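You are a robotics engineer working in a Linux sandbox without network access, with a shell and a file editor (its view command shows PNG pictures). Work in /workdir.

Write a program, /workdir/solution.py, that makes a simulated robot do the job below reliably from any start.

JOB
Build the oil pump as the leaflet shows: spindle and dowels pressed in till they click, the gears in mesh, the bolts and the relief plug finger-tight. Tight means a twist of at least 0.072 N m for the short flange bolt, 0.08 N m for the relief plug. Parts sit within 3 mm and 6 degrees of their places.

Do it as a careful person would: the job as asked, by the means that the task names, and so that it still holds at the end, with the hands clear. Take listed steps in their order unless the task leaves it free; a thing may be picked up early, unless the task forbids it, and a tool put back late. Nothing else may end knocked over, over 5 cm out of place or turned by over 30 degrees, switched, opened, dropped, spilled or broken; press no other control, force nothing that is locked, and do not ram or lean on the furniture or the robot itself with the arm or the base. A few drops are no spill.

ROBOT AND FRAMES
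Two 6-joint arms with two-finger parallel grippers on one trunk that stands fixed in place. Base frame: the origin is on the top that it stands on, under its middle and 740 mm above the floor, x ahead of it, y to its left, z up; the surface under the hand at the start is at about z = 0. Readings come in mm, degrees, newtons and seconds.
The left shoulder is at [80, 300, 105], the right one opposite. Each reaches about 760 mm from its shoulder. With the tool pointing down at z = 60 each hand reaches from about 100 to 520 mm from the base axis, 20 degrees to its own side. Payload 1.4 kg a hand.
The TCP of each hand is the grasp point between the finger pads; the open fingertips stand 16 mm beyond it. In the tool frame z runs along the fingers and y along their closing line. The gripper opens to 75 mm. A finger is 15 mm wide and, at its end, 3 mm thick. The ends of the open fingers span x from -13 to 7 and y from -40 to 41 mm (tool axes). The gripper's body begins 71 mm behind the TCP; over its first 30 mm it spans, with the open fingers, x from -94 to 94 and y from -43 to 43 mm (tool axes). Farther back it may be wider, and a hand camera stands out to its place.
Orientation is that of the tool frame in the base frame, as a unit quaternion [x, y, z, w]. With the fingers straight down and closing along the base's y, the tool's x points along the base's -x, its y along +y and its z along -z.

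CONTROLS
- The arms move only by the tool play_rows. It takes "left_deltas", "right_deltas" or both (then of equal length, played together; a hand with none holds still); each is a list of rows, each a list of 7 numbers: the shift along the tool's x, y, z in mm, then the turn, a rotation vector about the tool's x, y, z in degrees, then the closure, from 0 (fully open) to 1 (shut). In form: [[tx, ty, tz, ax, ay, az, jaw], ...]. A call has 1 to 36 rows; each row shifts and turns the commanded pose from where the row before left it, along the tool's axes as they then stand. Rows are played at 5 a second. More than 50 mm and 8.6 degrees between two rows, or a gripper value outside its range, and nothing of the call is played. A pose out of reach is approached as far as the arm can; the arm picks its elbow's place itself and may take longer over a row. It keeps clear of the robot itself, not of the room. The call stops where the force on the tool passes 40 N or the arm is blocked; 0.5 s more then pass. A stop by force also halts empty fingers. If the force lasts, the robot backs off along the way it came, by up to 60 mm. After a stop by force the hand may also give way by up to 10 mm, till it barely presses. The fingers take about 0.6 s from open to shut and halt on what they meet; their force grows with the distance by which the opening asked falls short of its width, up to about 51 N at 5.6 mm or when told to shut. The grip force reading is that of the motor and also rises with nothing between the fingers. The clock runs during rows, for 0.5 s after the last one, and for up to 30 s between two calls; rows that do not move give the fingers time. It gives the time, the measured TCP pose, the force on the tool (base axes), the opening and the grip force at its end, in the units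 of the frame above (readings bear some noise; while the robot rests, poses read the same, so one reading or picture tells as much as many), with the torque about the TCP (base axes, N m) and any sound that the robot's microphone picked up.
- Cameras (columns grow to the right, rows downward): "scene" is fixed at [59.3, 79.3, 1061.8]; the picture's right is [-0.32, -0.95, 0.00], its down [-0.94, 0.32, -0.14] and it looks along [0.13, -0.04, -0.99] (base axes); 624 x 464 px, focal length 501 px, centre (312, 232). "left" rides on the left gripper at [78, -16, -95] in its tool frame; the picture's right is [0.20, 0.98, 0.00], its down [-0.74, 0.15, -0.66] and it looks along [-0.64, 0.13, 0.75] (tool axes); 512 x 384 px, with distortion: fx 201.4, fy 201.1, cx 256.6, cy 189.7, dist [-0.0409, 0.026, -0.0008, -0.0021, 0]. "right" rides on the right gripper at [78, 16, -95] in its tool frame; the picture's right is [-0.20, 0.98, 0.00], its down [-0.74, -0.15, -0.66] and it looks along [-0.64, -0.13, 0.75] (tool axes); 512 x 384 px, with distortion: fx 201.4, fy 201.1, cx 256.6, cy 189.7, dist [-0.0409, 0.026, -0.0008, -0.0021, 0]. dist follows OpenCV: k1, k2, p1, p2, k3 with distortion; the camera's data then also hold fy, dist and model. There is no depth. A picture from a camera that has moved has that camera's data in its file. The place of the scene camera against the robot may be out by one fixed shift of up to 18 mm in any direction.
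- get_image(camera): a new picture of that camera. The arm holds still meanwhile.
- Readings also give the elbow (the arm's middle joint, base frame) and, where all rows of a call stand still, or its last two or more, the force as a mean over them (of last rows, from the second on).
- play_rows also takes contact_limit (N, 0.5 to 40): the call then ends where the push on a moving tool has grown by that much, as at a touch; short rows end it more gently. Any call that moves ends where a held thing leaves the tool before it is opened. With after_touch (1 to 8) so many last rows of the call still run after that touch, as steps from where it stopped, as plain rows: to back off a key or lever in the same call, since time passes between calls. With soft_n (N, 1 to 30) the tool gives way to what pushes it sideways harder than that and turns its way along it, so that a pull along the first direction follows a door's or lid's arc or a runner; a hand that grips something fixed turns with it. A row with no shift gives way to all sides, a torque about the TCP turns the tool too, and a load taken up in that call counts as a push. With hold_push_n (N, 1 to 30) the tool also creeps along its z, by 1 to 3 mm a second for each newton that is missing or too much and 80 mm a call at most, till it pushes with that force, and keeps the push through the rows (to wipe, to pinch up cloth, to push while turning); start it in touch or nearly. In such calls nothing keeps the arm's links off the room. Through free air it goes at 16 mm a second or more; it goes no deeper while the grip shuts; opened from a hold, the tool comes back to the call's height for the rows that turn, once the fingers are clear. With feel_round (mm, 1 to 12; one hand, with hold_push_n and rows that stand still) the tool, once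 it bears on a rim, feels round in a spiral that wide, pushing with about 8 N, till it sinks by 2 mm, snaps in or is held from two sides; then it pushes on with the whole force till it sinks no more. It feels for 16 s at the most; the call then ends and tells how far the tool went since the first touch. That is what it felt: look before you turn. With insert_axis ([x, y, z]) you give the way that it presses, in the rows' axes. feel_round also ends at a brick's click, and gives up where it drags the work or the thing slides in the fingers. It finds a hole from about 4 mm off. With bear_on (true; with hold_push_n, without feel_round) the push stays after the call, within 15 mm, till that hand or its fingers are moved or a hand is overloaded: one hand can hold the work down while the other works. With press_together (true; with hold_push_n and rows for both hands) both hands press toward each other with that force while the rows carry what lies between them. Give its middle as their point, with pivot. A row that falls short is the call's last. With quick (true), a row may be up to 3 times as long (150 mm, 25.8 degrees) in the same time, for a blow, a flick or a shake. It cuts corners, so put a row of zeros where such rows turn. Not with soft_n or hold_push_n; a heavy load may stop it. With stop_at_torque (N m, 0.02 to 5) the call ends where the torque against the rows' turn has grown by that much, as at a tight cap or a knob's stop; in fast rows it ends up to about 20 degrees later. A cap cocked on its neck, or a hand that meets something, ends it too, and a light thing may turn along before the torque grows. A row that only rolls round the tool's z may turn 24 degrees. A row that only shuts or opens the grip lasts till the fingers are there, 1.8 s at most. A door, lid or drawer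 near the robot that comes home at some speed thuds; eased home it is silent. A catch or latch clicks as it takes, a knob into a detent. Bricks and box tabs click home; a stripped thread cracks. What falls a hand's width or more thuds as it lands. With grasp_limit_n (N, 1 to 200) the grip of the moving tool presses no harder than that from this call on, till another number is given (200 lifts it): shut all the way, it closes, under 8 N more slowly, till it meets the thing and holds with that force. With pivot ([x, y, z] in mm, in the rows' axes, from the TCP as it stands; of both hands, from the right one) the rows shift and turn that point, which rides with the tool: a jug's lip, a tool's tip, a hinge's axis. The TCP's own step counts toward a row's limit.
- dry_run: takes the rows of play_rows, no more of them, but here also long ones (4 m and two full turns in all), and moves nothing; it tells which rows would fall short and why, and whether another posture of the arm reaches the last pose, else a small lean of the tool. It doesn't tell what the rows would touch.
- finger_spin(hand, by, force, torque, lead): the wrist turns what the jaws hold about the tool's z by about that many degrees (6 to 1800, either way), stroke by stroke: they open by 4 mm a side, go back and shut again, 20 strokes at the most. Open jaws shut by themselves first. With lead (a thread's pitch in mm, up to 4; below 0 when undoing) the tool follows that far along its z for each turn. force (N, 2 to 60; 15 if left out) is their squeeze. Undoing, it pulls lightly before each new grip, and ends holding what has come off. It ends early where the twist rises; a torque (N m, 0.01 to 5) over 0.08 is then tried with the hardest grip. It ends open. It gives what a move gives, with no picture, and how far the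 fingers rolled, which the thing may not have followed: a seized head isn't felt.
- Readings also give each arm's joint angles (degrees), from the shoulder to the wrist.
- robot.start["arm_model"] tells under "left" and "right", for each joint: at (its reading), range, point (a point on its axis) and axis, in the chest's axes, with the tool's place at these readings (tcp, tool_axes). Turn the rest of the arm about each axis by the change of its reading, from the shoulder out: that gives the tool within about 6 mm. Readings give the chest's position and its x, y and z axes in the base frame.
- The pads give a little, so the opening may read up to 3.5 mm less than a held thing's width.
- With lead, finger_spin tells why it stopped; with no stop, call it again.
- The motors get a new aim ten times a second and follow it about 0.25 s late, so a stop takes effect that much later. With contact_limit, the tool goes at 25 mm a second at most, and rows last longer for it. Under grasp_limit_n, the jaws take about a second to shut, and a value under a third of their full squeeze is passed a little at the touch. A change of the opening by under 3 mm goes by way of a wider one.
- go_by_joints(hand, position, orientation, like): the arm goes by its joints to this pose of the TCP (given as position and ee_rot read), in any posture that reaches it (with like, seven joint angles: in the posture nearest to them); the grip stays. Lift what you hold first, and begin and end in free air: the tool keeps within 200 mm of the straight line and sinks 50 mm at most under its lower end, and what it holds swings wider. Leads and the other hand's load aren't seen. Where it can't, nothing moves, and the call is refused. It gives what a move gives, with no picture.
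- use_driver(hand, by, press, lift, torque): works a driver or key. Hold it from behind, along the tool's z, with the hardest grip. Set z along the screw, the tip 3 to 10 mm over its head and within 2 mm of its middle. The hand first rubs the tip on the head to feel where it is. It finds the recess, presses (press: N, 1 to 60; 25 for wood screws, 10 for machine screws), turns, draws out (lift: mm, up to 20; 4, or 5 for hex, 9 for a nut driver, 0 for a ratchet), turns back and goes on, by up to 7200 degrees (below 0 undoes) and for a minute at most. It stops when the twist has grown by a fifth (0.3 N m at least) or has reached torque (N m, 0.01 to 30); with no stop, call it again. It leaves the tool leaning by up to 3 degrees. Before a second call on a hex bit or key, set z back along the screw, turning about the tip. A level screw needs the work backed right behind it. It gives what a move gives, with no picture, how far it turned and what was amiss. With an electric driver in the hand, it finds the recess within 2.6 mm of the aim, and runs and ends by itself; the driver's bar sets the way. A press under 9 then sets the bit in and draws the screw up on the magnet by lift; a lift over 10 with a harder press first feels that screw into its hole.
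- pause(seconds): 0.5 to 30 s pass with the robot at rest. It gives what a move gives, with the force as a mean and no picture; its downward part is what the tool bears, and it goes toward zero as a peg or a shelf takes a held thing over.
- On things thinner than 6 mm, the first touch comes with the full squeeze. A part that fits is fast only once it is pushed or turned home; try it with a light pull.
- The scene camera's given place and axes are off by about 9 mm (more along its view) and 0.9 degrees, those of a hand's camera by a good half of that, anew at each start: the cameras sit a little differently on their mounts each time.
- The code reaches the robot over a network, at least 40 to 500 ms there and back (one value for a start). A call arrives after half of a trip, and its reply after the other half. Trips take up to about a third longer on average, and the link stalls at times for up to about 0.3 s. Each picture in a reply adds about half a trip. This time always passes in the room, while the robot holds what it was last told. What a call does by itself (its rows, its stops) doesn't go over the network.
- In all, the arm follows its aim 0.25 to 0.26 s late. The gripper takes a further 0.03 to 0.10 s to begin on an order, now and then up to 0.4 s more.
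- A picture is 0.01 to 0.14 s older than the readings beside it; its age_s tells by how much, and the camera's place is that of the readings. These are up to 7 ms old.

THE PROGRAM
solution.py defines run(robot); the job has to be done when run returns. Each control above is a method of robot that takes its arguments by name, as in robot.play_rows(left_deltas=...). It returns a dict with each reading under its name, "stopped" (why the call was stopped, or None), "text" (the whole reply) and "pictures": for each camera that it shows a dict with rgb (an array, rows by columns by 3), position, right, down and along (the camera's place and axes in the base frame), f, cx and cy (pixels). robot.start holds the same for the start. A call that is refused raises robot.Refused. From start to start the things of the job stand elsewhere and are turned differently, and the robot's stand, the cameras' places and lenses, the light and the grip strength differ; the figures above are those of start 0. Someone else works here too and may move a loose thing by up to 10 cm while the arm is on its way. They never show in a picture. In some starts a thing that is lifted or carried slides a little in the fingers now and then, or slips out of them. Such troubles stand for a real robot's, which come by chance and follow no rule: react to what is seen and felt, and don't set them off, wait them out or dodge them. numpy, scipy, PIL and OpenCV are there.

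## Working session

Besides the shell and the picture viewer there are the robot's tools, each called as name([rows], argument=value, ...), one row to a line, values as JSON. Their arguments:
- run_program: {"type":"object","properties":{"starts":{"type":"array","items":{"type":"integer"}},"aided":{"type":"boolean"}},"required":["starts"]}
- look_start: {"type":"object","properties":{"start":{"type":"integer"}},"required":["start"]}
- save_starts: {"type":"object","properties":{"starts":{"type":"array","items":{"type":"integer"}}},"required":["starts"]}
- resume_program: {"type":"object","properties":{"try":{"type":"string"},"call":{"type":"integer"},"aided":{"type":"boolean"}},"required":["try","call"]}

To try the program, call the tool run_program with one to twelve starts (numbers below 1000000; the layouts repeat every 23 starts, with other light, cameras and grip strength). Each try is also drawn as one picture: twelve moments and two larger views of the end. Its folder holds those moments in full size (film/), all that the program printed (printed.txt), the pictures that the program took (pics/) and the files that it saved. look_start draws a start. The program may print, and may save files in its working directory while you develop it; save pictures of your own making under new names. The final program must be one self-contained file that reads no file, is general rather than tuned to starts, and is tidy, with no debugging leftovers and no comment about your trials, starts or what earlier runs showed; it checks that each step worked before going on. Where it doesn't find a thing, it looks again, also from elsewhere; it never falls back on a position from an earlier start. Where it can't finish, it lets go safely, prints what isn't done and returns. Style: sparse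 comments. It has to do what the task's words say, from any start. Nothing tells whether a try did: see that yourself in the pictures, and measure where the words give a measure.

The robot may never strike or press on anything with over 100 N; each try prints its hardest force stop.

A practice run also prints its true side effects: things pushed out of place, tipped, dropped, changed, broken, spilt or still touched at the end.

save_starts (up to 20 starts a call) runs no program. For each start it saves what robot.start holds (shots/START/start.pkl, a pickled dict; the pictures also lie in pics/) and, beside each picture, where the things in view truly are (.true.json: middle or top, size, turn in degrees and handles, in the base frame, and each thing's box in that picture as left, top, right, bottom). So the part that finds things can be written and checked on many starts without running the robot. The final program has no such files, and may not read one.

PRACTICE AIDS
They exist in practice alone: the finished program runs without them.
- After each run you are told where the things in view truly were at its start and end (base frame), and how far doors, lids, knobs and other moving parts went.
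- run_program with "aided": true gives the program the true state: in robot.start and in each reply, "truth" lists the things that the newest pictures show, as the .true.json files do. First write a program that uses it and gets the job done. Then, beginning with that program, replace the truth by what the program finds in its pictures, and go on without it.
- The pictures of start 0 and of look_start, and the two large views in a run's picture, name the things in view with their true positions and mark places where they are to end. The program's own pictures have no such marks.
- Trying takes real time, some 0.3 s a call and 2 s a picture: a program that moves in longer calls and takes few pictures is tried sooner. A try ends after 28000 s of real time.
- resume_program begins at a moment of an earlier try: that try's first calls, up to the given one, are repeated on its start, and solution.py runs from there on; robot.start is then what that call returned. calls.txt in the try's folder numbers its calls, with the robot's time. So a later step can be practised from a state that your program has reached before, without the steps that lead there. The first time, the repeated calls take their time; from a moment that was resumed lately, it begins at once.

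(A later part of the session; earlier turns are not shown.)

run_program(starts=[147,148,149,150,151,152,153,154,155,156,157,158])

```text
start 147: the program ran to its end; ended at 1101 s after 594 calls; force stops 0; side effects: none; picture: runs/036_start147/film.png
truly, at the start (base frame, mm): oil pump body middle [233.0, 122.0, 25.0], turned 0.0 degrees; idler gear middle [366.0, 226.0, 10.0], turned 46.0 degrees; drive gear middle [111.0, 167.0, 28.0], turned 0.0 degrees; pump cover middle [365.0, -11.0, 8.0], turned 86.0 degrees; relief plunger middle [437.0, 218.0, 9.0], turned 126.0 degrees; idler spindle middle [123.0, 375.0, 20.0], turned -154.0 degrees; dowel middle [376.0, 149.0, 12.0], turned -98.0 degrees; short flange bolt middle [192.0, 23.0, 18.0], turned 26.0 degrees; short flange bolt middle [164.0, -186.0, 18.0], turned 118.0 degrees; short flange bolt middle [419.0, 162.0, 18.0], turned -102.0 degrees; short flange bolt middle [74.0, -113.0, 18.0], turned -81.0 degrees; relief plug middle [446.0, 43.0, 18.0], turned -78.0 degrees; pump parts holder middle [270.0, 380.0, 7.0], turned -90.0 degrees; short bolt holder middle [265.0, -90.0, 11.0], turned -90.0 degrees; leaflet middle [625.0, 85.0, 133.0], turned -80.0 degrees
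truly, at the end (base frame, mm): oil pump body middle [232.0, 120.0, 25.0], turned -1.0 degrees; drive gear middle [228.0, 120.0, 32.0], turned 159.0 degrees; pump cover middle [212.0, 120.0, 42.0], turned -1.0 degrees; relief plunger middle [290.0, 118.0, 17.0], turned 154.0 degrees; dowel middle [257.0, 119.0, 35.0], turned 29.0 degrees; dowel middle [168.0, 121.0, 35.0], turned -88.0 degrees; short flange bolt middle [173.0, 101.0, 42.0], turned -169.0 degrees; short flange bolt middle [251.0, 99.0, 42.0], turned 121.0 degrees; short flange bolt middle [252.0, 139.0, 42.0], turned -38.0 degrees; short flange bolt middle [174.0, 141.0, 42.0], turned -65.0 degrees; relief plug middle [290.0, 118.0, 45.0], turned -121.0 degrees; pump parts holder middle [263.0, 377.0, 7.0], turned -90.0 degrees; short bolt holder middle [265.0, -90.0, 11.0], turned -90.0 degrees
The pump is built.

start 148: the program ran to its end; ended at 1371 s after 714 calls; force stops 0; side effects: none; picture: runs/036_start148/film.png
truly, at the start (base frame, mm): oil pump body middle [281.0, -3.0, 25.0], turned -149.0 degrees; idler gear middle [115.0, 158.0, 10.0], turned -5.0 degrees; drive gear middle [446.0, 184.0, 28.0], turned 78.0 degrees; pump cover middle [440.0, -274.0, 8.0], turned 1.0 degrees; relief plunger middle [396.0, 24.0, 9.0], turned -112.0 degrees; idler spindle middle [141.0, 103.0, 20.0], turned 162.0 degrees; dowel middle [363.0, 155.0, 12.0], turned -27.0 degrees; dowel middle [440.0, 332.0, 12.0], turned 142.0 degrees; short flange bolt middle [150.0, -116.0, 18.0], turned 32.0 degrees; short flange bolt middle [399.0, -115.0, 18.0], turned 84.0 degrees; short flange bolt middle [107.0, -182.0, 18.0], turned 84.0 degrees; short flange bolt middle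 [463.0, -159.0, 18.0], turned -78.0 degrees; relief plug middle [64.0, -50.0, 18.0], turned 66.0 degrees; pump parts holder middle [270.0, 280.0, 7.0], turned -90.0 degrees; short bolt holder middle [265.0, -190.0, 11.0], turned -90.0 degrees; leaflet middle [609.0, 87.0, 133.0], turned -95.0 degrees
truly, at the end (base frame, mm): oil pump body middle [279.0, -3.0, 25.0], turned -156.0 degrees; drive gear middle [282.0, -2.0, 32.0], turned -126.0 degrees; pump cover middle [297.0, 5.0, 42.0], turned -156.0 degrees; relief plunger middle [226.0, -27.0, 17.0], turned 15.0 degrees; dowel middle [338.0, 23.0, 35.0], turned 122.0 degrees; dowel middle [256.0, -13.0, 36.0], turned -31.0 degrees; short flange bolt middle [325.0, 39.0, 42.0], turned 76.0 degrees; short flange bolt middle [269.0, -29.0, 42.0], turned 107.0 degrees; short flange bolt middle [341.0, 2.0, 42.0], turned 126.0 degrees; short flange bolt middle [253.0, 7.0, 42.0], turned 115.0 degrees; relief plug middle [226.0, -27.0, 45.0], turned 111.0 degrees; pump parts holder middle [270.0, 280.0, 7.0], turned -90.0 degrees; short bolt holder middle [265.0, -190.0, 11.0], turned -90.0 degrees
idler gear: it is no longer where it was
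cover: it slipped from the fingers
bolt: it slipped from the fingers
The pump is built.

start 149: the program ran to its end; ended at 1060 s after 642 calls; force stops 0; side effects: none; picture: runs/036_start149/film.png
truly, at the start (base frame, mm): oil pump body middle [319.0, 165.0, 25.0], turned -91.0 degrees; idler gear middle [418.0, 53.0, 10.0], turned -131.0 degrees; drive gear middle [95.0, 426.0, 28.0], turned 176.0 degrees; pump cover middle [349.0, -213.0, 8.0], turned -167.0 degrees; relief plunger middle [266.0, 27.0, 9.0], turned -178.0 degrees; idler spindle middle [346.0, 330.0, 20.0], turned 171.0 degrees; dowel middle [233.0, 232.0, 12.0], turned -149.0 degrees; dowel middle [223.0, 167.0, 12.0], turned 107.0 degrees; short flange bolt middle [441.0, -31.0, 18.0], turned 125.0 degrees; short flange bolt middle [343.0, -50.0, 18.0], turned 62.0 degrees; short flange bolt middle [187.0, 172.0, 18.0], turned -44.0 degrees; short flange bolt middle [195.0, 69.0, 18.0], turned -152.0 degrees; relief plug middle [190.0, 4.0, 18.0], turned -14.0 degrees; pump parts holder middle [220.0, 330.0, 7.0], turned -90.0 degrees; leaflet middle [580.0, 162.0, 133.0], turned -88.0 degrees; short bolt holder middle [215.0, -140.0, 11.0], turned -90.0 degrees
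truly, at the end (base frame, mm): oil pump body middle [317.0, 164.0, 25.0], turned -93.0 degrees; drive gear middle [318.0, 168.0, 32.0], turned 17.0 degrees; pump cover middle [318.0, 184.0, 42.0], turned -93.0 degrees; relief plunger middle [314.0, 106.0, 17.0], turned 19.0 degrees; dowel middle [321.0, 228.0, 35.0], turned 7.0 degrees; dowel middle [316.0, 139.0, 35.0], turned -20.0 degrees; short flange bolt middle [296.0, 146.0, 42.0], turned 52.0 degrees; short flange bolt middle [341.0, 221.0, 42.0], turned 74.0 degrees; short flange bolt middle [301.0, 224.0, 42.0], turned 157.0 degrees; short flange bolt middle [336.0, 144.0, 42.0], turned -128.0 degrees; relief plug middle [314.0, 106.0, 45.0], turned -171.0 degrees; pump parts holder middle [220.0, 330.0, 7.0], turned -90.0 degrees; short bolt holder middle [215.0, -140.0, 11.0], turned -90.0 degrees
spindle: it slipped from the fingers
The pump is built.

start 150: the program ran to its end; ended at 1606 s after 862 calls; force stops 1, the hardest at 42 N; side effects: none; picture: runs/036_start150/film.png
truly, at the start (base frame, mm): oil pump body middle [347.0, -142.0, 25.0], turned 23.0 degrees; idler gear middle [296.0, -15.0, 10.0], turned -119.0 degrees; drive gear middle [314.0, 345.0, 28.0], turned 137.0 degrees; pump cover middle [211.0, 12.0, 8.0], turned 102.0 degrees; relief plunger middle [404.0, 110.0, 9.0], turned 38.0 degrees; idler spindle middle [343.0, 9.0, 20.0], turned -6.0 degrees; dowel middle [365.0, 115.0, 12.0], turned -178.0 degrees; short flange bolt middle [335.0, 42.0, 18.0], turned 177.0 degrees; short flange bolt middle [354.0, -57.0, 18.0], turned -141.0 degrees; short flange bolt middle [437.0, -19.0, 18.0], turned -127.0 degrees; short flange bolt middle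 [465.0, 39.0, 18.0], turned 57.0 degrees; relief plug middle [386.0, -258.0, 18.0], turned -59.0 degrees; short bolt holder middle [265.0, -290.0, 11.0], turned -90.0 degrees; pump parts holder middle [270.0, 180.0, 7.0], turned -90.0 degrees; leaflet middle [627.0, -72.0, 133.0], turned -79.0 degrees; red bench bin middle [690.0, 430.0, 38.0], turned -88.0 degrees
truly, at the end (base frame, mm): oil pump body middle [108.0, -59.0, 25.0], turned 60.0 degrees; idler gear middle [296.0, -15.0, 10.0], turned -119.0 degrees; drive gear middle [314.0, 345.0, 28.0], turned 137.0 degrees; pump cover middle [211.0, 12.0, 8.0], turned 102.0 degrees; relief plunger middle [404.0, 110.0, 9.0], turned 38.0 degrees; idler spindle middle [343.0, 9.0, 20.0], turned -6.0 degrees; dowel middle [77.0, -115.0, 35.0], turned -98.0 degrees; short flange bolt middle [335.0, 42.0, 18.0], turned 177.0 degrees; short flange bolt middle [354.0, -57.0, 18.0], turned -141.0 degrees; short flange bolt middle [437.0, -19.0, 18.0], turned -127.0 degrees; short flange bolt middle [465.0, 39.0, 18.0], turned 57.0 degrees; relief plug middle [386.0, -258.0, 18.0], turned -59.0 degrees; short bolt holder middle [265.0, -290.0, 11.0], turned -90.0 degrees; pump parts holder middle [270.0, 180.0, 7.0], turned -90.0 degrees
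dowel: it doesn't click home
dowel: the pump body isn't where it was
dowel: stopped in row 4 (right hand): the force on the tool passed its limit at 42 N (the readings are from after the stop); the commanded pose is now the measured one
dowel: the right hand doesn't get to its place
dowel: the right hand doesn't get to its place
dowel: the right hand doesn't get to its place
dowel: the right hand doesn't get to its place
dowel: the right hand doesn't get to its place
dowel: the right hand doesn't get to its place
dowel: the right hand doesn't get to its place
dowel: the right hand doesn't get to its place
dowel: the right hand doesn't get to its place
dowel: the dowel isn't to be seen
dowel: the dowel isn't to be seen
dowel: the dowel isn't to be seen
dowel: the dowel isn't to be seen
Stopped: gave up on the dowel
Not fitted: dowel, spindle, idler gear, drive gear, cover, bolt, bolt, bolt, bolt, plunger, relief plug

start 151: the program ran to its end; ended at 1032 s after 520 calls; force stops 0; side effects: none; picture: runs/036_start151/film.png
truly, at the start (base frame, mm): oil pump body middle [115.0, 76.0, 25.0], turned -89.0 degrees; idler gear middle [414.0, 299.0, 10.0], turned 167.0 degrees; pump cover middle [334.0, 108.0, 8.0], turned -73.0 degrees; relief plunger middle [405.0, 196.0, 9.0], turned -49.0 degrees; idler spindle middle [516.0, 396.0, 20.0], turned -19.0 degrees; dowel middle [449.0, 168.0, 12.0], turned 82.0 degrees; dowel middle [350.0, 239.0, 12.0], turned -63.0 degrees; short flange bolt middle [335.0, -64.0, 18.0], turned 24.0 degrees; short flange bolt middle [196.0, 86.0, 18.0], turned -21.0 degrees; short flange bolt middle [220.0, 22.0, 18.0], turned 50.0 degrees; short flange bolt middle [177.0, -98.0, 18.0], turned 57.0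 degrees; relief plug middle [354.0, -109.0, 18.0], turned -163.0 degrees; pump parts holder middle [270.0, 380.0, 7.0], turned -90.0 degrees; short bolt holder middle [265.0, -90.0, 11.0], turned -90.0 degrees; leaflet middle [616.0, 54.0, 133.0], turned -100.0 degrees
truly, at the end (base frame, mm): oil pump body middle [133.0, 76.0, 25.0], turned -92.0 degrees; drive gear middle [133.0, 80.0, 32.0], turned 48.0 degrees; pump cover middle [133.0, 96.0, 42.0], turned -92.0 degrees; relief plunger middle [131.0, 18.0, 17.0], turned -71.0 degrees; dowel middle [132.0, 51.0, 35.0], turned -52.0 degrees; short flange bolt middle [152.0, 56.0, 42.0], turned -60.0 degrees; short flange bolt middle [112.0, 57.0, 42.0], turned -25.0 degrees; short flange bolt middle [114.0, 135.0, 42.0], turned 171.0 degrees; short flange bolt middle [154.0, 134.0, 42.0], turned 115.0 degrees; relief plug middle [131.0, 18.0, 45.0], turned -81.0 degrees; pump parts holder middle [270.0, 380.0, 7.0], turned -90.0 degrees; short bolt holder middle [265.0, -90.0, 11.0], turned -90.0 degrees
The pump is built.

start 152: the program ran to its end; ended at 1205 s after 618 calls; force stops 0; side effects: none; picture: runs/036_start152/film.png
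truly, at the start (base frame, mm): oil pump body middle [232.0, 103.0, 25.0], turned -4.0 degrees; idler gear middle [465.0, 517.0, 10.0], turned -65.0 degrees; drive gear middle [360.0, 337.0, 28.0], turned 73.0 degrees; pump cover middle [471.0, -48.0, 8.0], turned 164.0 degrees; relief plunger middle [167.0, 200.0, 9.0], turned 179.0 degrees; idler spindle middle [355.0, 123.0, 20.0], turned 93.0 degrees; dowel middle [130.0, 198.0, 12.0], turned 37.0 degrees; dowel middle [407.0, 269.0, 12.0], turned 10.0 degrees; short flange bolt middle [403.0, 225.0, 18.0], turned -97.0 degrees; short flange bolt middle [438.0, -162.0, 18.0], turned 179.0 degrees; short flange bolt middle [315.0, 0.0, 18.0], turned 17.0 degrees; short flange bolt middle [365.0, -151.0, 18.0], turned 166.0 degrees; relief plug middle [119.0, 67.0, 18.0], turned -61.0 degrees; leaflet middle [539.0, 242.0, 133.0], turned -93.0 degrees; pump parts holder middle [270.0, 380.0, 7.0], turned -90.0 degrees; short bolt holder middle [265.0, -90.0, 11.0], turned -90.0 degrees
truly, at the end (base frame, mm): oil pump body middle [233.0, 103.0, 25.0], turned -5.0 degrees; drive gear middle [229.0, 103.0, 32.0], turned 166.0 degrees; pump cover middle [214.0, 105.0, 42.0], turned -5.0 degrees; relief plunger middle [291.0, 97.0, 17.0], turned -166.0 degrees; dowel middle [258.0, 100.0, 35.0], turned 59.0 degrees; dowel middle [170.0, 109.0, 35.0], turned -23.0 degrees; short flange bolt middle [255.0, 121.0, 42.0], turned 89.0 degrees; short flange bolt middle [251.0, 81.0, 42.0], turned -103.0 degrees; short flange bolt middle [173.0, 88.0, 42.0], turned 178.0 degrees; short flange bolt middle [177.0, 128.0, 42.0], turned -116.0 degrees; relief plug middle [292.0, 97.0, 45.0], turned 156.0 degrees; pump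 parts holder middle [270.0, 380.0, 7.0], turned -90.0 degrees; short bolt holder middle [265.0, -90.0, 11.0], turned -90.0 degrees
bolt: it slipped from the fingers
The pump is built.

start 153: the program ran to its end; ended at 2059 s after 1060 calls; force stops 0; side effects: op pins was pushed out of place; picture: runs/036_start153/film.png
truly, at the start (base frame, mm): oil pump body middle [368.0, 199.0, 25.0], turned -2.0 degrees; idler gear middle [216.0, 208.0, 10.0], turned 29.0 degrees; drive gear middle [408.0, 291.0, 28.0], turned -157.0 degrees; pump cover middle [165.0, 101.0, 8.0], turned -30.0 degrees; relief plunger middle [222.0, 516.0, 9.0], turned -130.0 degrees; idler spindle middle [391.0, 380.0, 20.0], turned 147.0 degrees; dowel middle [143.0, 239.0, 12.0], turned -179.0 degrees; dowel middle [138.0, 296.0, 12.0], turned -28.0 degrees; short flange bolt middle [409.0, -173.0, 18.0], turned -54.0 degrees; short flange bolt middle [320.0, 79.0, 18.0], turned 167.0 degrees; short flange bolt middle [441.0, 67.0, 18.0], turned -134.0 degrees; short flange bolt middle [267.0, 128.0, 18.0], turned 100.0 degrees; relief plug middle [257.0, -205.0, 18.0], turned -18.0 degrees; pump parts holder middle [270.0, 380.0, 7.0], turned -90.0 degrees; short bolt holder middle [265.0, -90.0, 11.0], turned -90.0 degrees; leaflet middle [612.0, 89.0, 133.0], turned -101.0 degrees
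truly, at the end (base frame, mm): oil pump body middle [368.0, 199.0, 25.0], turned -2.0 degrees; idler gear middle [216.0, 208.0, 10.0], turned 29.0 degrees; drive gear middle [408.0, 291.0, 28.0], turned -157.0 degrees; pump cover middle [165.0, 101.0, 8.0], turned -30.0 degrees; relief plunger middle [222.0, 516.0, 9.0], turned -130.0 degrees; idler spindle middle [391.0, 380.0, 20.0], turned 147.0 degrees; dowel middle [304.0, 201.0, 35.0], turned 39.0 degrees; dowel middle [138.0, 296.0, 12.0], turned -28.0 degrees; short flange bolt middle [409.0, -173.0, 18.0], turned -54.0 degrees; short flange bolt middle [320.0, 79.0, 18.0], turned 167.0 degrees; short flange bolt middle [441.0, 67.0, 18.0], turned -134.0 degrees; short flange bolt middle [267.0, 128.0, 18.0], turned 100.0 degrees; relief plug middle [257.0, -205.0, 18.0], turned -18.0 degrees; pump parts holder middle [217.0, 342.0, 7.0], turned -83.0 degrees; short bolt holder middle [265.0, -90.0, 11.0], turned -90.0 degrees
dowel: the fingers missed it
dowel: the fingers missed it
dowel: the dowel isn't to be seen
dowel: no hand can take it where it is
dowel: the fingers missed it
dowel: the dowel isn't to be seen
dowel: the fingers missed it
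dowel: no hand can take it where it is
dowel: the dowel isn't to be seen
dowel: the fingers missed it
dowel: the fingers missed it
dowel: the dowel isn't to be seen
Stopped: gave up on the dowel
Not fitted: dowel, spindle, idler gear, drive gear, cover, bolt, bolt, bolt, bolt, plunger, relief plug

start 154: the program ran to its end; ended at 1171 s after 549 calls; force stops 0; side effects: none; picture: runs/036_start154/film.png
truly, at the start (base frame, mm): oil pump body middle [294.0, 177.0, 25.0], turned -31.0 degrees; idler gear middle [497.0, 559.0, 10.0], turned -119.0 degrees; drive gear middle [452.0, 146.0, 28.0], turned -76.0 degrees; pump cover middle [297.0, -178.0, 8.0], turned -146.0 degrees; relief plunger middle [422.0, 95.0, 9.0], turned -45.0 degrees; idler spindle middle [578.0, 288.0, 20.0], turned 29.0 degrees; dowel middle [311.0, 269.0, 12.0], turned -10.0 degrees; dowel middle [473.0, 225.0, 12.0], turned 13.0 degrees; short flange bolt middle [422.0, 197.0, 18.0], turned 155.0 degrees; short flange bolt middle [325.0, 395.0, 18.0], turned 112.0 degrees; short flange bolt middle [123.0, 82.0, 18.0], turned -116.0 degrees; short flange bolt middle [329.0, 7.0, 18.0], turned 10.0 degrees; relief plug middle [483.0, 84.0, 18.0], turned 93.0 degrees; pump parts holder middle [530.0, 361.0, 7.0], turned -135.0 degrees; leaflet middle [572.0, -15.0, 133.0], turned -134.0 degrees; short bolt holder middle [194.0, 32.0, 11.0], turned -135.0 degrees
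truly, at the end (base frame, mm): oil pump body middle [286.0, 173.0, 25.0], turned -39.0 degrees; drive gear middle [283.0, 175.0, 32.0], turned -18.0 degrees; pump cover middle [271.0, 185.0, 42.0], turned -39.0 degrees; relief plunger middle [332.0, 136.0, 17.0], turned -37.0 degrees; dowel middle [236.0, 213.0, 35.0], turned 174.0 degrees; dowel middle [305.0, 157.0, 35.0], turned -110.0 degrees; short flange bolt middle [289.0, 145.0, 42.0], turned 106.0 degrees; short flange bolt middle [252.0, 225.0, 42.0], turned 127.0 degrees; short flange bolt middle [227.0, 193.0, 42.0], turned -44.0 degrees; short flange bolt middle [313.0, 176.0, 42.0], turned -24.0 degrees; relief plug middle [332.0, 136.0, 45.0], turned 72.0 degrees; grey bench bin middle [28.0, -735.0, 38.0], turned -139.0 degrees; pump parts holder middle [530.0, 361.0, 7.0], turned -135.0 degrees
idler gear: the fingers missed it
The pump is built.

start 155: the program ran to its end; ended at 1168 s after 595 calls; force stops 0; side effects: none; picture: runs/036_start155/film.png
truly, at the start (base frame, mm): oil pump body middle [359.0, -33.0, 25.0], turned 44.0 degrees; idler gear middle [385.0, 130.0, 10.0], turned -50.0 degrees; drive gear middle [174.0, 270.0, 28.0], turned 65.0 degrees; pump cover middle [424.0, -267.0, 8.0], turned -4.0 degrees; relief plunger middle [286.0, 250.0, 9.0], turned -144.0 degrees; idler spindle middle [434.0, 199.0, 20.0], turned 148.0 degrees; dowel middle [331.0, 268.0, 12.0], turned 0.0 degrees; dowel middle [28.0, 88.0, 12.0], turned 22.0 degrees; short flange bolt middle [403.0, -134.0, 18.0], turned -38.0 degrees; short flange bolt middle [242.0, -149.0, 18.0], turned 80.0 degrees; short flange bolt middle [218.0, -52.0, 18.0], turned -71.0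 degrees; short flange bolt middle [241.0, -110.0, 18.0], turned -117.0 degrees; relief plug middle [316.0, -179.0, 18.0], turned -56.0 degrees; short bolt holder middle [265.0, -340.0, 11.0], turned -90.0 degrees; pump parts holder middle [270.0, 130.0, 7.0], turned -90.0 degrees; leaflet middle [618.0, -66.0, 133.0], turned -85.0 degrees
truly, at the end (base frame, mm): oil pump body middle [324.0, -31.0, 25.0], turned 40.0 degrees; drive gear middle [321.0, -33.0, 32.0], turned 170.0 degrees; pump cover middle [310.0, -44.0, 42.0], turned 40.0 degrees; relief plunger middle [369.0, 6.0, 17.0], turned 33.0 degrees; dowel middle [344.0, -15.0, 35.0], turned 62.0 degrees; short flange bolt middle [267.0, -54.0, 42.0], turned -17.0 degrees; short flange bolt middle [326.0, -4.0, 42.0], turned -35.0 degrees; short flange bolt middle [293.0, -85.0, 42.0], turned 35.0 degrees; short flange bolt middle [352.0, -34.0, 42.0], turned -176.0 degrees; relief plug middle [369.0, 6.0, 45.0], turned -159.0 degrees; short bolt holder middle [265.0, -340.0, 11.0], turned -90.0 degrees; pump parts holder middle [270.0, 130.0, 7.0], turned -90.0 degrees
The pump is built.

start 156: the program ran to its end; ended at 1158 s after 578 calls; force stops 0; side effects: none; picture: runs/036_start156/film.png
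truly, at the start (base frame, mm): oil pump body middle [155.0, -2.0, 25.0], turned 74.0 degrees; idler gear middle [346.0, 104.0, 10.0], turned 147.0 degrees; pump cover middle [363.0, -59.0, 8.0], turned 87.0 degrees; relief plunger middle [142.0, 243.0, 9.0], turned -15.0 degrees; idler spindle middle [404.0, 240.0, 20.0], turned 128.0 degrees; dowel middle [261.0, 40.0, 12.0], turned -47.0 degrees; dowel middle [288.0, -77.0, 12.0], turned -65.0 degrees; short flange bolt middle [398.0, -230.0, 18.0], turned 22.0 degrees; short flange bolt middle [422.0, 45.0, 18.0], turned -123.0 degrees; short flange bolt middle [203.0, -348.0, 18.0], turned 1.0 degrees; short flange bolt middle [358.0, 49.0, 18.0], turned -89.0 degrees; relief plug middle [386.0, -285.0, 18.0], turned -168.0 degrees; pump parts holder middle [270.0, 230.0, 7.0], turned -90.0 degrees; short bolt holder middle [265.0, -240.0, 11.0], turned -90.0 degrees; leaflet middle [580.0, 6.0, 133.0], turned -90.0 degrees; red bench bin middle [690.0, 480.0, 38.0], turned -88.0 degrees
truly, at the end (base frame, mm): oil pump body middle [157.0, -6.0, 25.0], turned 70.0 degrees; drive gear middle [155.0, -10.0, 32.0], turned -79.0 degrees; pump cover middle [150.0, -24.0, 42.0], turned 70.0 degrees; relief plunger middle [176.0, 49.0, 17.0], turned 15.0 degrees; dowel middle [165.0, 17.0, 35.0], turned -138.0 degrees; dowel middle [135.0, -66.0, 35.0], turned -46.0 degrees; short flange bolt middle [118.0, -54.0, 42.0], turned -99.0 degrees; short flange bolt middle [156.0, -68.0, 42.0], turned 5.0 degrees; short flange bolt middle [182.0, 5.0, 42.0], turned -146.0 degrees; short flange bolt middle [145.0, 19.0, 42.0], turned -75.0 degrees; relief plug middle [177.0, 49.0, 45.0], turned 72.0 degrees; short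 bolt holder middle [265.0, -240.0, 11.0], turned -90.0 degrees; pump parts holder middle [270.0, 230.0, 7.0], turned -90.0 degrees
relief plug: it is no longer where it was
The pump is built.

start 157: the program ran to its end; ended at 1145 s after 627 calls; force stops 0; side effects: none; picture: runs/036_start157/film.png
truly, at the start (base frame, mm): oil pump body middle [127.0, -73.0, 25.0], turned -57.0 degrees; idler gear middle [278.0, -229.0, 10.0], turned 73.0 degrees; drive gear middle [429.0, -112.0, 28.0], turned 162.0 degrees; pump cover middle [388.0, -355.0, 8.0], turned -97.0 degrees; relief plunger middle [405.0, -22.0, 9.0], turned 137.0 degrees; idler spindle middle [198.0, 78.0, 20.0], turned 137.0 degrees; dowel middle [454.0, 13.0, 12.0], turned 62.0 degrees; short flange bolt middle [363.0, -261.0, 18.0], turned -121.0 degrees; short flange bolt middle [245.0, -46.0, 18.0], turned -46.0 degrees; short flange bolt middle [225.0, -271.0, 18.0], turned -26.0 degrees; short flange bolt middle [151.0, -279.0, 18.0], turned -49.0 degrees; short bolt holder middle [265.0, -390.0, 11.0], turned -90.0 degrees; leaflet middle [634.0, -208.0, 133.0], turned -88.0 degrees; pump parts holder middle [270.0, 80.0, 7.0], turned -90.0 degrees; red bench bin middle [690.0, 330.0, 38.0], turned -88.0 degrees
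truly, at the end (base frame, mm): oil pump body middle [161.0, -94.0, 25.0], turned -62.0 degrees; drive gear middle [160.0, -91.0, 32.0], turned 19.0 degrees; pump cover middle [151.0, -77.0, 42.0], turned -62.0 degrees; dowel middle [130.0, -38.0, 35.0], turned -140.0 degrees; dowel middle [173.0, -116.0, 35.0], turned -173.0 degrees; short flange bolt middle [150.0, -33.0, 42.0], turned -92.0 degrees; short flange bolt middle [115.0, -52.0, 42.0], turned 30.0 degrees; short flange bolt middle [188.0, -102.0, 42.0], turned 129.0 degrees; short flange bolt middle [152.0, -121.0, 42.0], turned 141.0 degrees; relief plug middle [189.0, -145.0, 45.0], turned 130.0 degrees; short bolt holder middle [265.0, -390.0, 11.0], turned -90.0 degrees
bolt: it is no longer where it was
The pump is built.

start 158: the program ran to its end; ended at 1086 s after 556 calls; force stops 0; side effects: none; picture: runs/036_start158/film.png
truly, at the start (base frame, mm): oil pump body middle [368.0, -82.0, 25.0], turned -60.0 degrees; idler gear middle [385.0, 145.0, 10.0], turned -44.0 degrees; drive gear middle [460.0, 240.0, 28.0], turned -103.0 degrees; pump cover middle [384.0, -350.0, 8.0], turned -131.0 degrees; relief plunger middle [89.0, 56.0, 9.0], turned -30.0 degrees; idler spindle middle [253.0, 14.0, 20.0], turned 69.0 degrees; dowel middle [119.0, 147.0, 12.0], turned -111.0 degrees; dowel middle [278.0, 308.0, 12.0], turned 45.0 degrees; short flange bolt middle [133.0, 8.0, 18.0], turned 33.0 degrees; short flange bolt middle [395.0, 48.0, 18.0], turned 62.0 degrees; short flange bolt middle [207.0, -108.0, 18.0], turned -132.0 degrees; short flange bolt middle [179.0, -59.0, 18.0], turned 140.0 degrees; relief plug middle [256.0, -126.0, 18.0], turned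 91.0 degrees; short bolt holder middle [265.0, -290.0, 11.0], turned -90.0 degrees; pump parts holder middle [270.0, 180.0, 7.0], turned -90.0 degrees; leaflet middle [598.0, -31.0, 133.0], turned -96.0 degrees
truly, at the end (base frame, mm): oil pump body middle [349.0, -74.0, 25.0], turned -64.0 degrees; drive gear middle [347.0, -71.0, 32.0], turned 45.0 degrees; pump cover middle [340.0, -57.0, 42.0], turned -64.0 degrees; relief plunger middle [374.0, -127.0, 17.0], turned -46.0 degrees; dowel middle [321.0, -16.0, 35.0], turned 110.0 degrees; dowel middle [360.0, -97.0, 35.0], turned 167.0 degrees; short flange bolt middle [339.0, -100.0, 42.0], turned 100.0 degrees; short flange bolt middle [341.0, -13.0, 42.0], turned -162.0 degrees; short flange bolt middle [305.0, -30.0, 42.0], turned -140.0 degrees; short flange bolt middle [375.0, -83.0, 42.0], turned 103.0 degrees; relief plug middle [374.0, -127.0, 45.0], turned -73.0 degrees; short bolt holder middle [265.0, -290.0, 11.0], turned -90.0 degrees; pump parts holder middle [270.0, 180.0, 7.0], turned -90.0 degrees
The pump is built.
```

```bash
cd /workdir; cp -r src src_036; cat src/k_job.py
```

```text
# ----------------------------------------------------------------- fitting

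WIGGLE = np.array([0, 0.7, 1, 0.94, 0.86, 0.77, 0.69, 0.6, 0.51, 0.4, 0.3, 0, 0])
TAPS = np.array([(0, 0, 0), (-1.5, 0, 1), (1.5, 0, -1), (0, 1.3, -2), (0, -1.3, 2), (-3, 0, 0), (3, 0, 0)])


class Descent:
    """Lowers a held part along an upright line; the soft joints limit the force."""

    def __init__(self, arm, pose, height):
        self.arm, self.foot = arm, arm.load.hold[:3, 3]
        self.level = self.meant = shifted(pose, -height * UP)
        self.spin = {DRIVE: 3 * DEG, COVER: 0.8 * DEG}.get(arm.load.kind, 0)

    def at(self, height):
        return shifted(self.level, height * UP)

    def offset(self):
        return apply(self.arm.pose(), self.foot) - apply(self.level, self.foot)

    def height(self):
        return self.offset()[2]

    def aside(self, pose, shift, turn):
        pivot = apply(pose, self.foot)
        return frame(pivot + shift, rot_z(turn * self.spin)) @ frame(-pivot) @ pose

    def wiggle(self, count):
        """Rubs the part round on what it rests on, the wider the oftener that has been tried."""
        arm, pose, radius = self.arm, self.at(self.height() - 2.5), 3.5 + 0.6 * max(0, count - 1)
        arm.play([arm.aim(self.aside(pose, share * radius * rot_z(1.9 * k + count)[:, 0], share * (count + 1) * math.sin(0.9 * k)), 1.6)
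                  for k, share in enumerate(WIGGLE)])
        arm.command = shifted(arm.command, 0.6 * np.clip(self.offset(), -2, 2) * [1, 1, 0])

    def tap(self, count):
        """Lifts the part off what it rests on and sets it down again a little to one side."""
        (x, y, turn), height = TAPS[count], self.height()
        self.level = self.aside(self.meant, rot_z(heading(self.meant)) @ (x, y, 0), turn)
        self.arm.settle(self.at(height + 5), 0.7)
        self.arm.line(self.at(height - 6), 3.4)

    def slide_in(self, step):
        """A part that is let go on its way only has to get there; the others have to come to rest."""
        rests = step.kind not in (IDLER, PLUNGER)
        height, stalls, taps = self.height() + 2, 0, 0
        for _ in range(45):
            before, height = height, self.height()
            stalls = stalls + 1 if height > before - 1.2 else 0
            if rests and height < step.depth - 6:
                raise Trouble("there is nothing under it")
            if height < step.depth + min(1.2 * stalls, 7) and (stalls or not rests):
                return
            if not stalls:
                self.arm.line(self.at(max(height - 10, step.depth - (9 if rests else 4))), 3.4)
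            elif stalls % 2 == 0 and height > step.entry - 5 and taps < len(TAPS):
                self.tap(taps)
                taps += 1
            elif stalls < 9 + taps:
                self.wiggle(stalls - 1 - taps)
            else:
                break
        raise Trouble("it doesn't go in")

    def press_in(self, step):
        arm = self.arm
        arm.line(self.at(step.entry - 6), 3.4)
        for count in range(len(TAPS)):
            if count:
                self.tap(count)
            if self.height() > step.entry - 1:
                self.wiggle(1)
            touched = self.height()
            for force in (4, 8, 12, 16, 20, 24):
                if force > 8 and self.height() > max(step.entry - 7.5, touched - 2.8):
                    break
                command = arm.aim(self.at(self.height()), force)
                arm.play(between(arm.command, command, 4) + [command])
                if arm.rig.clicked:
                    return
                if self.height() < step.depth - 6:
                    raise Trouble("there is nothing under it")
        raise Trouble("it doesn't click home")

    def touch_down(self):
        for _ in range(6):
            before = self.height()
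            self.arm.line(self.at(before - 7), 2.4)
            if self.height() > before - 1.2:
                return


class Screwing:
    """Turns a bolt or the plug down with the fingers, stroke by stroke."""

    TIGHT, FIRM = 0.15, 0.115  # torque readings, which hold some 0.03 N m of the wrist's own friction

    def __init__(self, arm, step, seating, body):
        self.arm, self.step, self.handling = arm, step, HANDLING[step.kind]
        self.first = self.yaw = heading(seating.pose) + math.pi
        self.last, self.turned, self.axis = self.first - seating.swing, 0.0, apply(body, (*step.place, 0))
        self.thread = (step.depth - step.seat) / PITCH[step.kind] * 2 * math.pi

    def tool(self, yaw):
        foot = self.step.seat + (self.step.depth - self.step.seat) * max(0, 1 - self.turned / self.thread)
        return hand_down(self.axis + (foot + self.handling.tips) * UP, yaw) @ frame(-TIP)

    def arc(self, end, pace, force=0.0):
        yaws, self.yaw = np.linspace(self.yaw, end, math.ceil(abs(end - self.yaw) / (pace * DEG) - 1e-6) + 1), end
        return [self.arm.aim(self.tool(yaw), force) for yaw in yaws[1:]]

    def take_back(self, yaw):
        self.arm.play([self.arm.aim(self.tool(self.yaw)), self.handling.release] + self.arc(yaw, 22.5), quick=True)
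        miss = apply(self.arm.pose(), TIP) - apply(self.tool(yaw), TIP)
        if length(miss) > 2.6:
            self.arm.settle(self.tool(yaw), 1.5)

    def check_grip(self):
        if self.arm.reading("gripper_force") < 5 or not self.handling.least < self.arm.width() < self.handling.most:
            raise Trouble("the fingers lost its head")

    def stroke(self, opening, pace, force, **options):
        start = self.yaw
        free = self.arm.play([opening] + self.arc(self.last, pace, force), **options)
        if not free:
            self.yaw += wrap(heading(self.arm.pose()) + math.pi - self.yaw - math.pi / 2) + math.pi / 2
        self.turned += start - self.yaw
        self.check_grip()
        return free

    def run_down(self):
        light = {BOLT: 10, PLUG: 16}[self.step.kind]
        while self.turned < self.thread + 8 * math.pi:
            if self.turned + self.yaw - self.last < self.thread - 100 * DEG:
                self.stroke(light if self.turned else 0, 22.5, 1 if self.turned else 3, quick=True)
            elif not self.stroke(light, 6, 1 if self.turned < self.thread else 3, stop_at_torque=0.12):
                return
            self.take_back(self.first)
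        raise Trouble("it doesn't get tight")

    def tighten(self):
        """Turns on by small steps and opens the fingers under load. Tells whether it was tight."""
        square = self.first - (self.first - self.yaw) % FLAT
        self.take_back(square if square - self.last > 45 * DEG else self.first)
        self.arm.settle(self.tool(self.yaw))
        self.arm.play([0, self.arm.aim(self.tool(self.yaw), 4)])
        self.check_grip()
        torques, firm = [0.0, 0.0], 0
        while self.yaw > self.last and firm < 6 and np.mean(torques[-2:]) < self.TIGHT and len(torques) < 26:
            self.arm.play(self.arc(self.yaw - (2 if torques[-1] > 0.08 else 3.5) * DEG, 4, 4) * 2)
            torques.append(self.arm.reading("wrist_torque")[2])
            firm = firm + 1 if np.mean(torques[-3:]) > self.FIRM else 0
        self.arm.play([self.arm.aim(self.tool(self.yaw), 0.5)] * 2 + [self.handling.release])
        return firm >= 6 or np.mean(torques[-2:]) >= self.TIGHT


# ----------------------------------------------------------------- the job

class Job:
    PATIENCE = 1800  # seconds for one step

    def __init__(self, robot):
        self.rig = Rig(robot)
        self.bench, self.done = self.rig.bench, 0
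        self.misfits, self.fallen, self.screwing = 0, False, None

    def build(self):
        self.rig.get_bearings()
        for kind in (COVER, *SMALL):
            with contextlib.suppress(Trouble):
                self.rig.find(kind)
        for step in STEPS[self.done:]:
            self.insist(step)
            self.done, self.misfits, self.fallen, self.screwing = self.done + 1, 0, False, None

    def insist(self, step):
        troubles, deadline, self.rig.clicked = 0, self.rig.readings["time_s"] + self.PATIENCE, False
        for _ in range(200):
            try:
                if self.is_fast(step):
                    return self.leave_fast(step)
                self.draw_back()
                return self.fit(step)
            except Detour:
                pass
            except Trouble as trouble:
                print(f"{step.kind.name}: {trouble}")
                troubles += 1
            if troubles == 16 or self.rig.readings["time_s"] > deadline:
                break
        raise Stuck(f"gave up on the {step.kind.name}")

    def is_fast(self, step):
        return step.kind in PRESSED and self.rig.clicked

    def leave_fast(self, step):
        """A pin that clicked during a mishap is home all the same; pulling on it would lift the pump body."""
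        if arm := self.holder():
            arm.let_go(HANDLING[step.kind].release)
        self.bench.things = [thing for thing in self.bench.things if not (thing.kind is step.kind and thing.vague)]
        self.bench.dropped_at = None
        self.confirm(step, ())

    def draw_back(self):
        for arm in self.rig.arms:
            if arm.load is None and arm.opening < arm.width() + 1 < 70 and arm.reading("gripper_force") > 5:
                arm.let_go(min(75, arm.width() + 14))
            self.rig.rise(arm, 28 if arm.load else 14)

    def holder(self):
        return next((arm for arm in self.rig.arms if arm.load), None)

    def fit(self, step):
        self.rig.find(BODY)
        if self.screwing:
            self.take_head(self.screwing)
        elif not self.holder() and (plan := plan_body_shift(self.rig, STEPS[self.done:])):
            self.shift_body(step, *plan)
            raise Detour("the pump body has been shifted")
        elif self.holder() or self.seek(step):
            self.insert(step, *self.fetch(step))
        if self.screwing:
            self.screwing.run_down()
            if not self.screwing.tighten():
                raise Trouble("it isn't tight yet")

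    def shift_body(self, step, grasp, shift):
        arm, planned = grasp.arm, self.bench.body().pose
        arm.opening = grasp.opening
        self.rig.hover(arm, grasp.pose)
        arm.settle(self.check_body(arm, step, planned) @ inverse(planned) @ grasp.pose)
        arm.play([0])
        start = arm.pose()
        if HANDLING[BODY].least < arm.width() < HANDLING[BODY].most:
            for offset in (20 * UP, 20 * UP + shift, shift):
                arm.line(shifted(start, offset), 4, 2)
        arm.let_go(grasp.opening)
        self.bench.body().spot = Spot(shifted(planned, (arm.pose() - start)[:3, 3] * [1, 1, 0]))
        self.rig.rise(arm, 36)
        self.sight_body(arm, self.rig.look(arm), step)

    def seek(self, step):
        """Finds the part, also after a fall. Tells whether it still has to be put in."""
        bench, kind = self.bench, step.kind
        lodged = bench.body().pose @ frame((*step.place, step.lodged))
        off = math.inf if bench.dropped_at is None else length((bench.dropped_at - lodged[:3, 3])[:2])
        bench.dropped_at, self.fallen = None, self.fallen or off < math.inf
        if off < 20 and kind not in LAID:
            bench.things.append(Thing(kind, lodged, vague=True))
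        if self.fallen and kind is COVER:
            bench.hints[kind][:0] = [thing.middle() for prop in (*RACKS, BODY) for thing in bench.all(prop)]
        for views in self.rig.searches(kind):
            if kind in LAID and off < (8 if kind is PLUNGER else 90) and self.confirm(step, views):
                return False
            if self.fallen and kind in SMALL:
                bench.find_stray(kind, views)
            if off < 90 and bench.missing(kind):
                bench.things.append(Thing(kind, lodged, vague=True))
        return True

    def choose_grasp(self, step, things):
        vague = [thing for thing in things if thing.vague]
        planners = [Planner(self.rig, step, thing) for thing in vague or things]
        for way in [Planner.rough_grasp] if vague else [Planner.direct_grasp, Planner.relay_grasp, Planner.rough_grasp]:
            if grasp := cheapest(map(way, planners)):
                return grasp
        self.bench.forget(planners[0].thing)
        for arm in self.rig.arms:
            arm.barred.clear()
        raise Trouble("no hand can take it where it is")

    def approach(self, step, things):
        grasp = self.choose_grasp(step, things)
        grasp.arm.opening = grasp.opening
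        self.rig.hover(grasp.arm, grasp.pose)
        return grasp

    def pick_up(self, step):
        grasp = self.approach(step, self.bench.all(step.kind))
        if not grasp.thing.vague:
            if self.bench.locate(self.rig.look(grasp.arm), grasp.thing) is None:
                self.bench.forget(grasp.thing)
                raise Trouble("it is no longer where it was")
            grasp = self.approach(step, [grasp.thing])
        _, thing, arm, pose, opening, (kind, _, attitude) = grasp
        least, most = (HANDLING[kind].least, HANDLING[kind].most) if attitude is None else (min(HANDLING[kind].least, 15), 72)
        if attitude is None and not thing.is_propped():
            arm.settle(pose)
        else:
            arm.settle(backed(pose, 22), 1.5)
            arm.line(pose, 5, 2)
        arm.play([0])
        if self.is_fast(step):
            arm.let_go(opening)
            raise Detour("it has clicked home")
        if not least < arm.width() < most:
            self.bench.forget(thing)
            arm.barred.append(pose)
            arm.let_go(opening)
            raise Trouble("the fingers missed it")
        self.bench.things.remove(thing)
        self.bench.letdowns.clear()
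        arm.load = Load(kind, squared(inverse(arm.pose()) @ thing.pose)) if attitude is None else pinched(kind, arm.pose(), thing.pose)
        self.misfits = 0
        self.rig.rise(arm, 28 if thing.vague else 14)
        return arm

    def set_down(self, arm, step):
        planner, sure = Planner(self.rig, step), arm.load.attitude is None
        placing = planner.placing(arm, arm.load)
        if placing is None:
            arm.barred.clear()
            arm.load = pinched(step.kind, hand_down((0, 0, 0), 0), hand_down((0, 0, 0), 0) @ arm.load.hold)
            raise Trouble("there is no place to set it down")
        self.rig.hover(arm, placing.pose)
        meant = placing.pose @ arm.load.hold
        if sure:
            arm.load = self.bench.measure_load(self.rig.look(arm))
        descent = Descent(arm, meant @ inverse(arm.load.hold), 0)
        arm.settle(descent.at(11 if sure else 25), 2)
        arm.line(descent.at(5), 3)
        descent.touch_down()
        if sure and self.misfits < 2:
            self.bench.put(step.kind, arm.pose() @ arm.load.hold)
        else:
            self.bench.lose(step.kind, step.kind.middle(meant))
        arm.let_go(min(75, max(planner.opening, arm.width() + 16)))
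        self.rig.rise(arm)

    def fetch(self, step):
        """Gets the part into a hand that can fit it, and looks at both it and the body."""
        arm = self.holder() or self.pick_up(step)
        planner = Planner(self.rig, step)
        if arm.load.attitude is None and self.misfits < 2 and (seating := planner.seating(arm, arm.load.hold)):
            self.rig.hover(arm, planner.viewpoint(arm, seating.pose))
            view = self.rig.look(arm)
            self.sight_body(arm, view, step)
            arm.load = self.bench.measure_load(view)
            if step.kind is DRIVE:
                self.bench.read_teeth(view, IDLER)
            if seating := Planner(self.rig, step).seating(arm, arm.load.hold):
                return arm, seating
        self.set_down(arm, step)
        raise Detour("it has to be taken anew")

    def sight_body(self, arm, view, step):
        pose = self.bench.locate(view, self.bench.body(), (*step.place, max(step.entry, 34)))
        if pose is None:
            arm.barred.append(arm.pose())
            self.bench.forget(self.bench.body())
            raise Trouble("the pump body isn't where it was")
        return pose

    def check_body(self, arm, step, planned):
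        """The body's pose from a last close look, which has to bear out the plan."""
        view = self.rig.look(arm)
        pose = self.sight_body(arm, view, step) if self.bench.share_seen(view, self.bench.body()) > 0.3 else planned
        if length(apply(pose, (*step.place, 0)) - apply(planned, (*step.place, 0))) > 4:
            raise Detour("the pump body has moved")
        return pose

    def insert(self, step, arm, seating):
        planned = self.bench.body().pose
        self.rig.hover(arm, seating.pose)
        arm.line(shifted(seating.pose, 5 * UP), 12, 2)
        body = self.check_body(arm, step, planned)
        pose = body @ inverse(planned) @ seating.pose
        descent = Descent(arm, pose @ frame((-0.6, 0, 0)), step.entry + 4)
        arm.settle(descent.at(step.entry + 4), 0.8)
        self.misfits += 1
        (descent.press_in if step.kind in PRESSED else descent.slide_in)(step)
        if step.kind in PITCH:
            arm.load, self.screwing = None, Screwing(arm, step, seating, body)
        else:
            arm.let_go(HANDLING[step.kind].release)
        if not self.confirm(step, self.views_of_body(arm)):
            self.bench.lose(step.kind, pose[:3, 3], dropped=True)
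            raise Trouble("it isn't in its place")

    def views_of_body(self, arm):
        with contextlib.suppress(Trouble):
            self.rig.rise(arm)
            yield self.rig.look(arm)
            for bearing in (-60, 60, 0):
                yield from self.rig.view_of(self.bench.body().middle(), bearing * DEG)

    def confirm(self, step, views):
        """Counts a part as fitted. One that neither clicks nor gets tight has to show in its place."""
        self.bench.fitted.append((step.kind, frame((*step.place, step.seat))))
        if step.kind not in LAID or any(self.bench.shows_fitted(view, step.kind) for view in views):
            return True
        self.bench.fitted.pop()
        return False

    def take_head(self, screwing):
        """Gets the fingers back on a bolt or the plug that has been put in."""
        arm, step = screwing.arm, screwing.step
        planned = self.bench.body().pose
        arm.opening, screwing.yaw, screwing.axis = screwing.handling.release, screwing.first, apply(planned, (*step.place, 0))
        self.rig.hover(arm, screwing.tool(screwing.first))
        screwing.axis = apply(self.check_body(arm, step, planned), (*step.place, 0))
        arm.settle(screwing.tool(screwing.first))
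        arm.play([0])
        if arm.width() < screwing.handling.least:
            self.screwing = None
            self.bench.fitted.pop()
            self.bench.lose(step.kind, screwing.axis)
            raise Trouble("it isn't in its hole")

    def finish(self):
        """Sets down what is still held and takes both hands away."""
        for _ in range(6):
            with contextlib.suppress(Trouble):
                self.draw_back()
                if self.holder():
                    self.set_down(self.holder(), STEPS[self.done])
                for arm in sorted(self.rig.arms, key=lambda each: abs(each.pose()[1, 3])):
                    self.rig.park(arm)
                return


def run(robot):
    job = Job(robot)
    for stage in (job.build, job.finish):
        try:
            stage()
        except Exception as error:
            print(f"Stopped: {error}")
    left = [step.kind.name for step in STEPS[job.done:]]
    print("Not fitted: " + ", ".join(left) if left else "The pump is built.")
```

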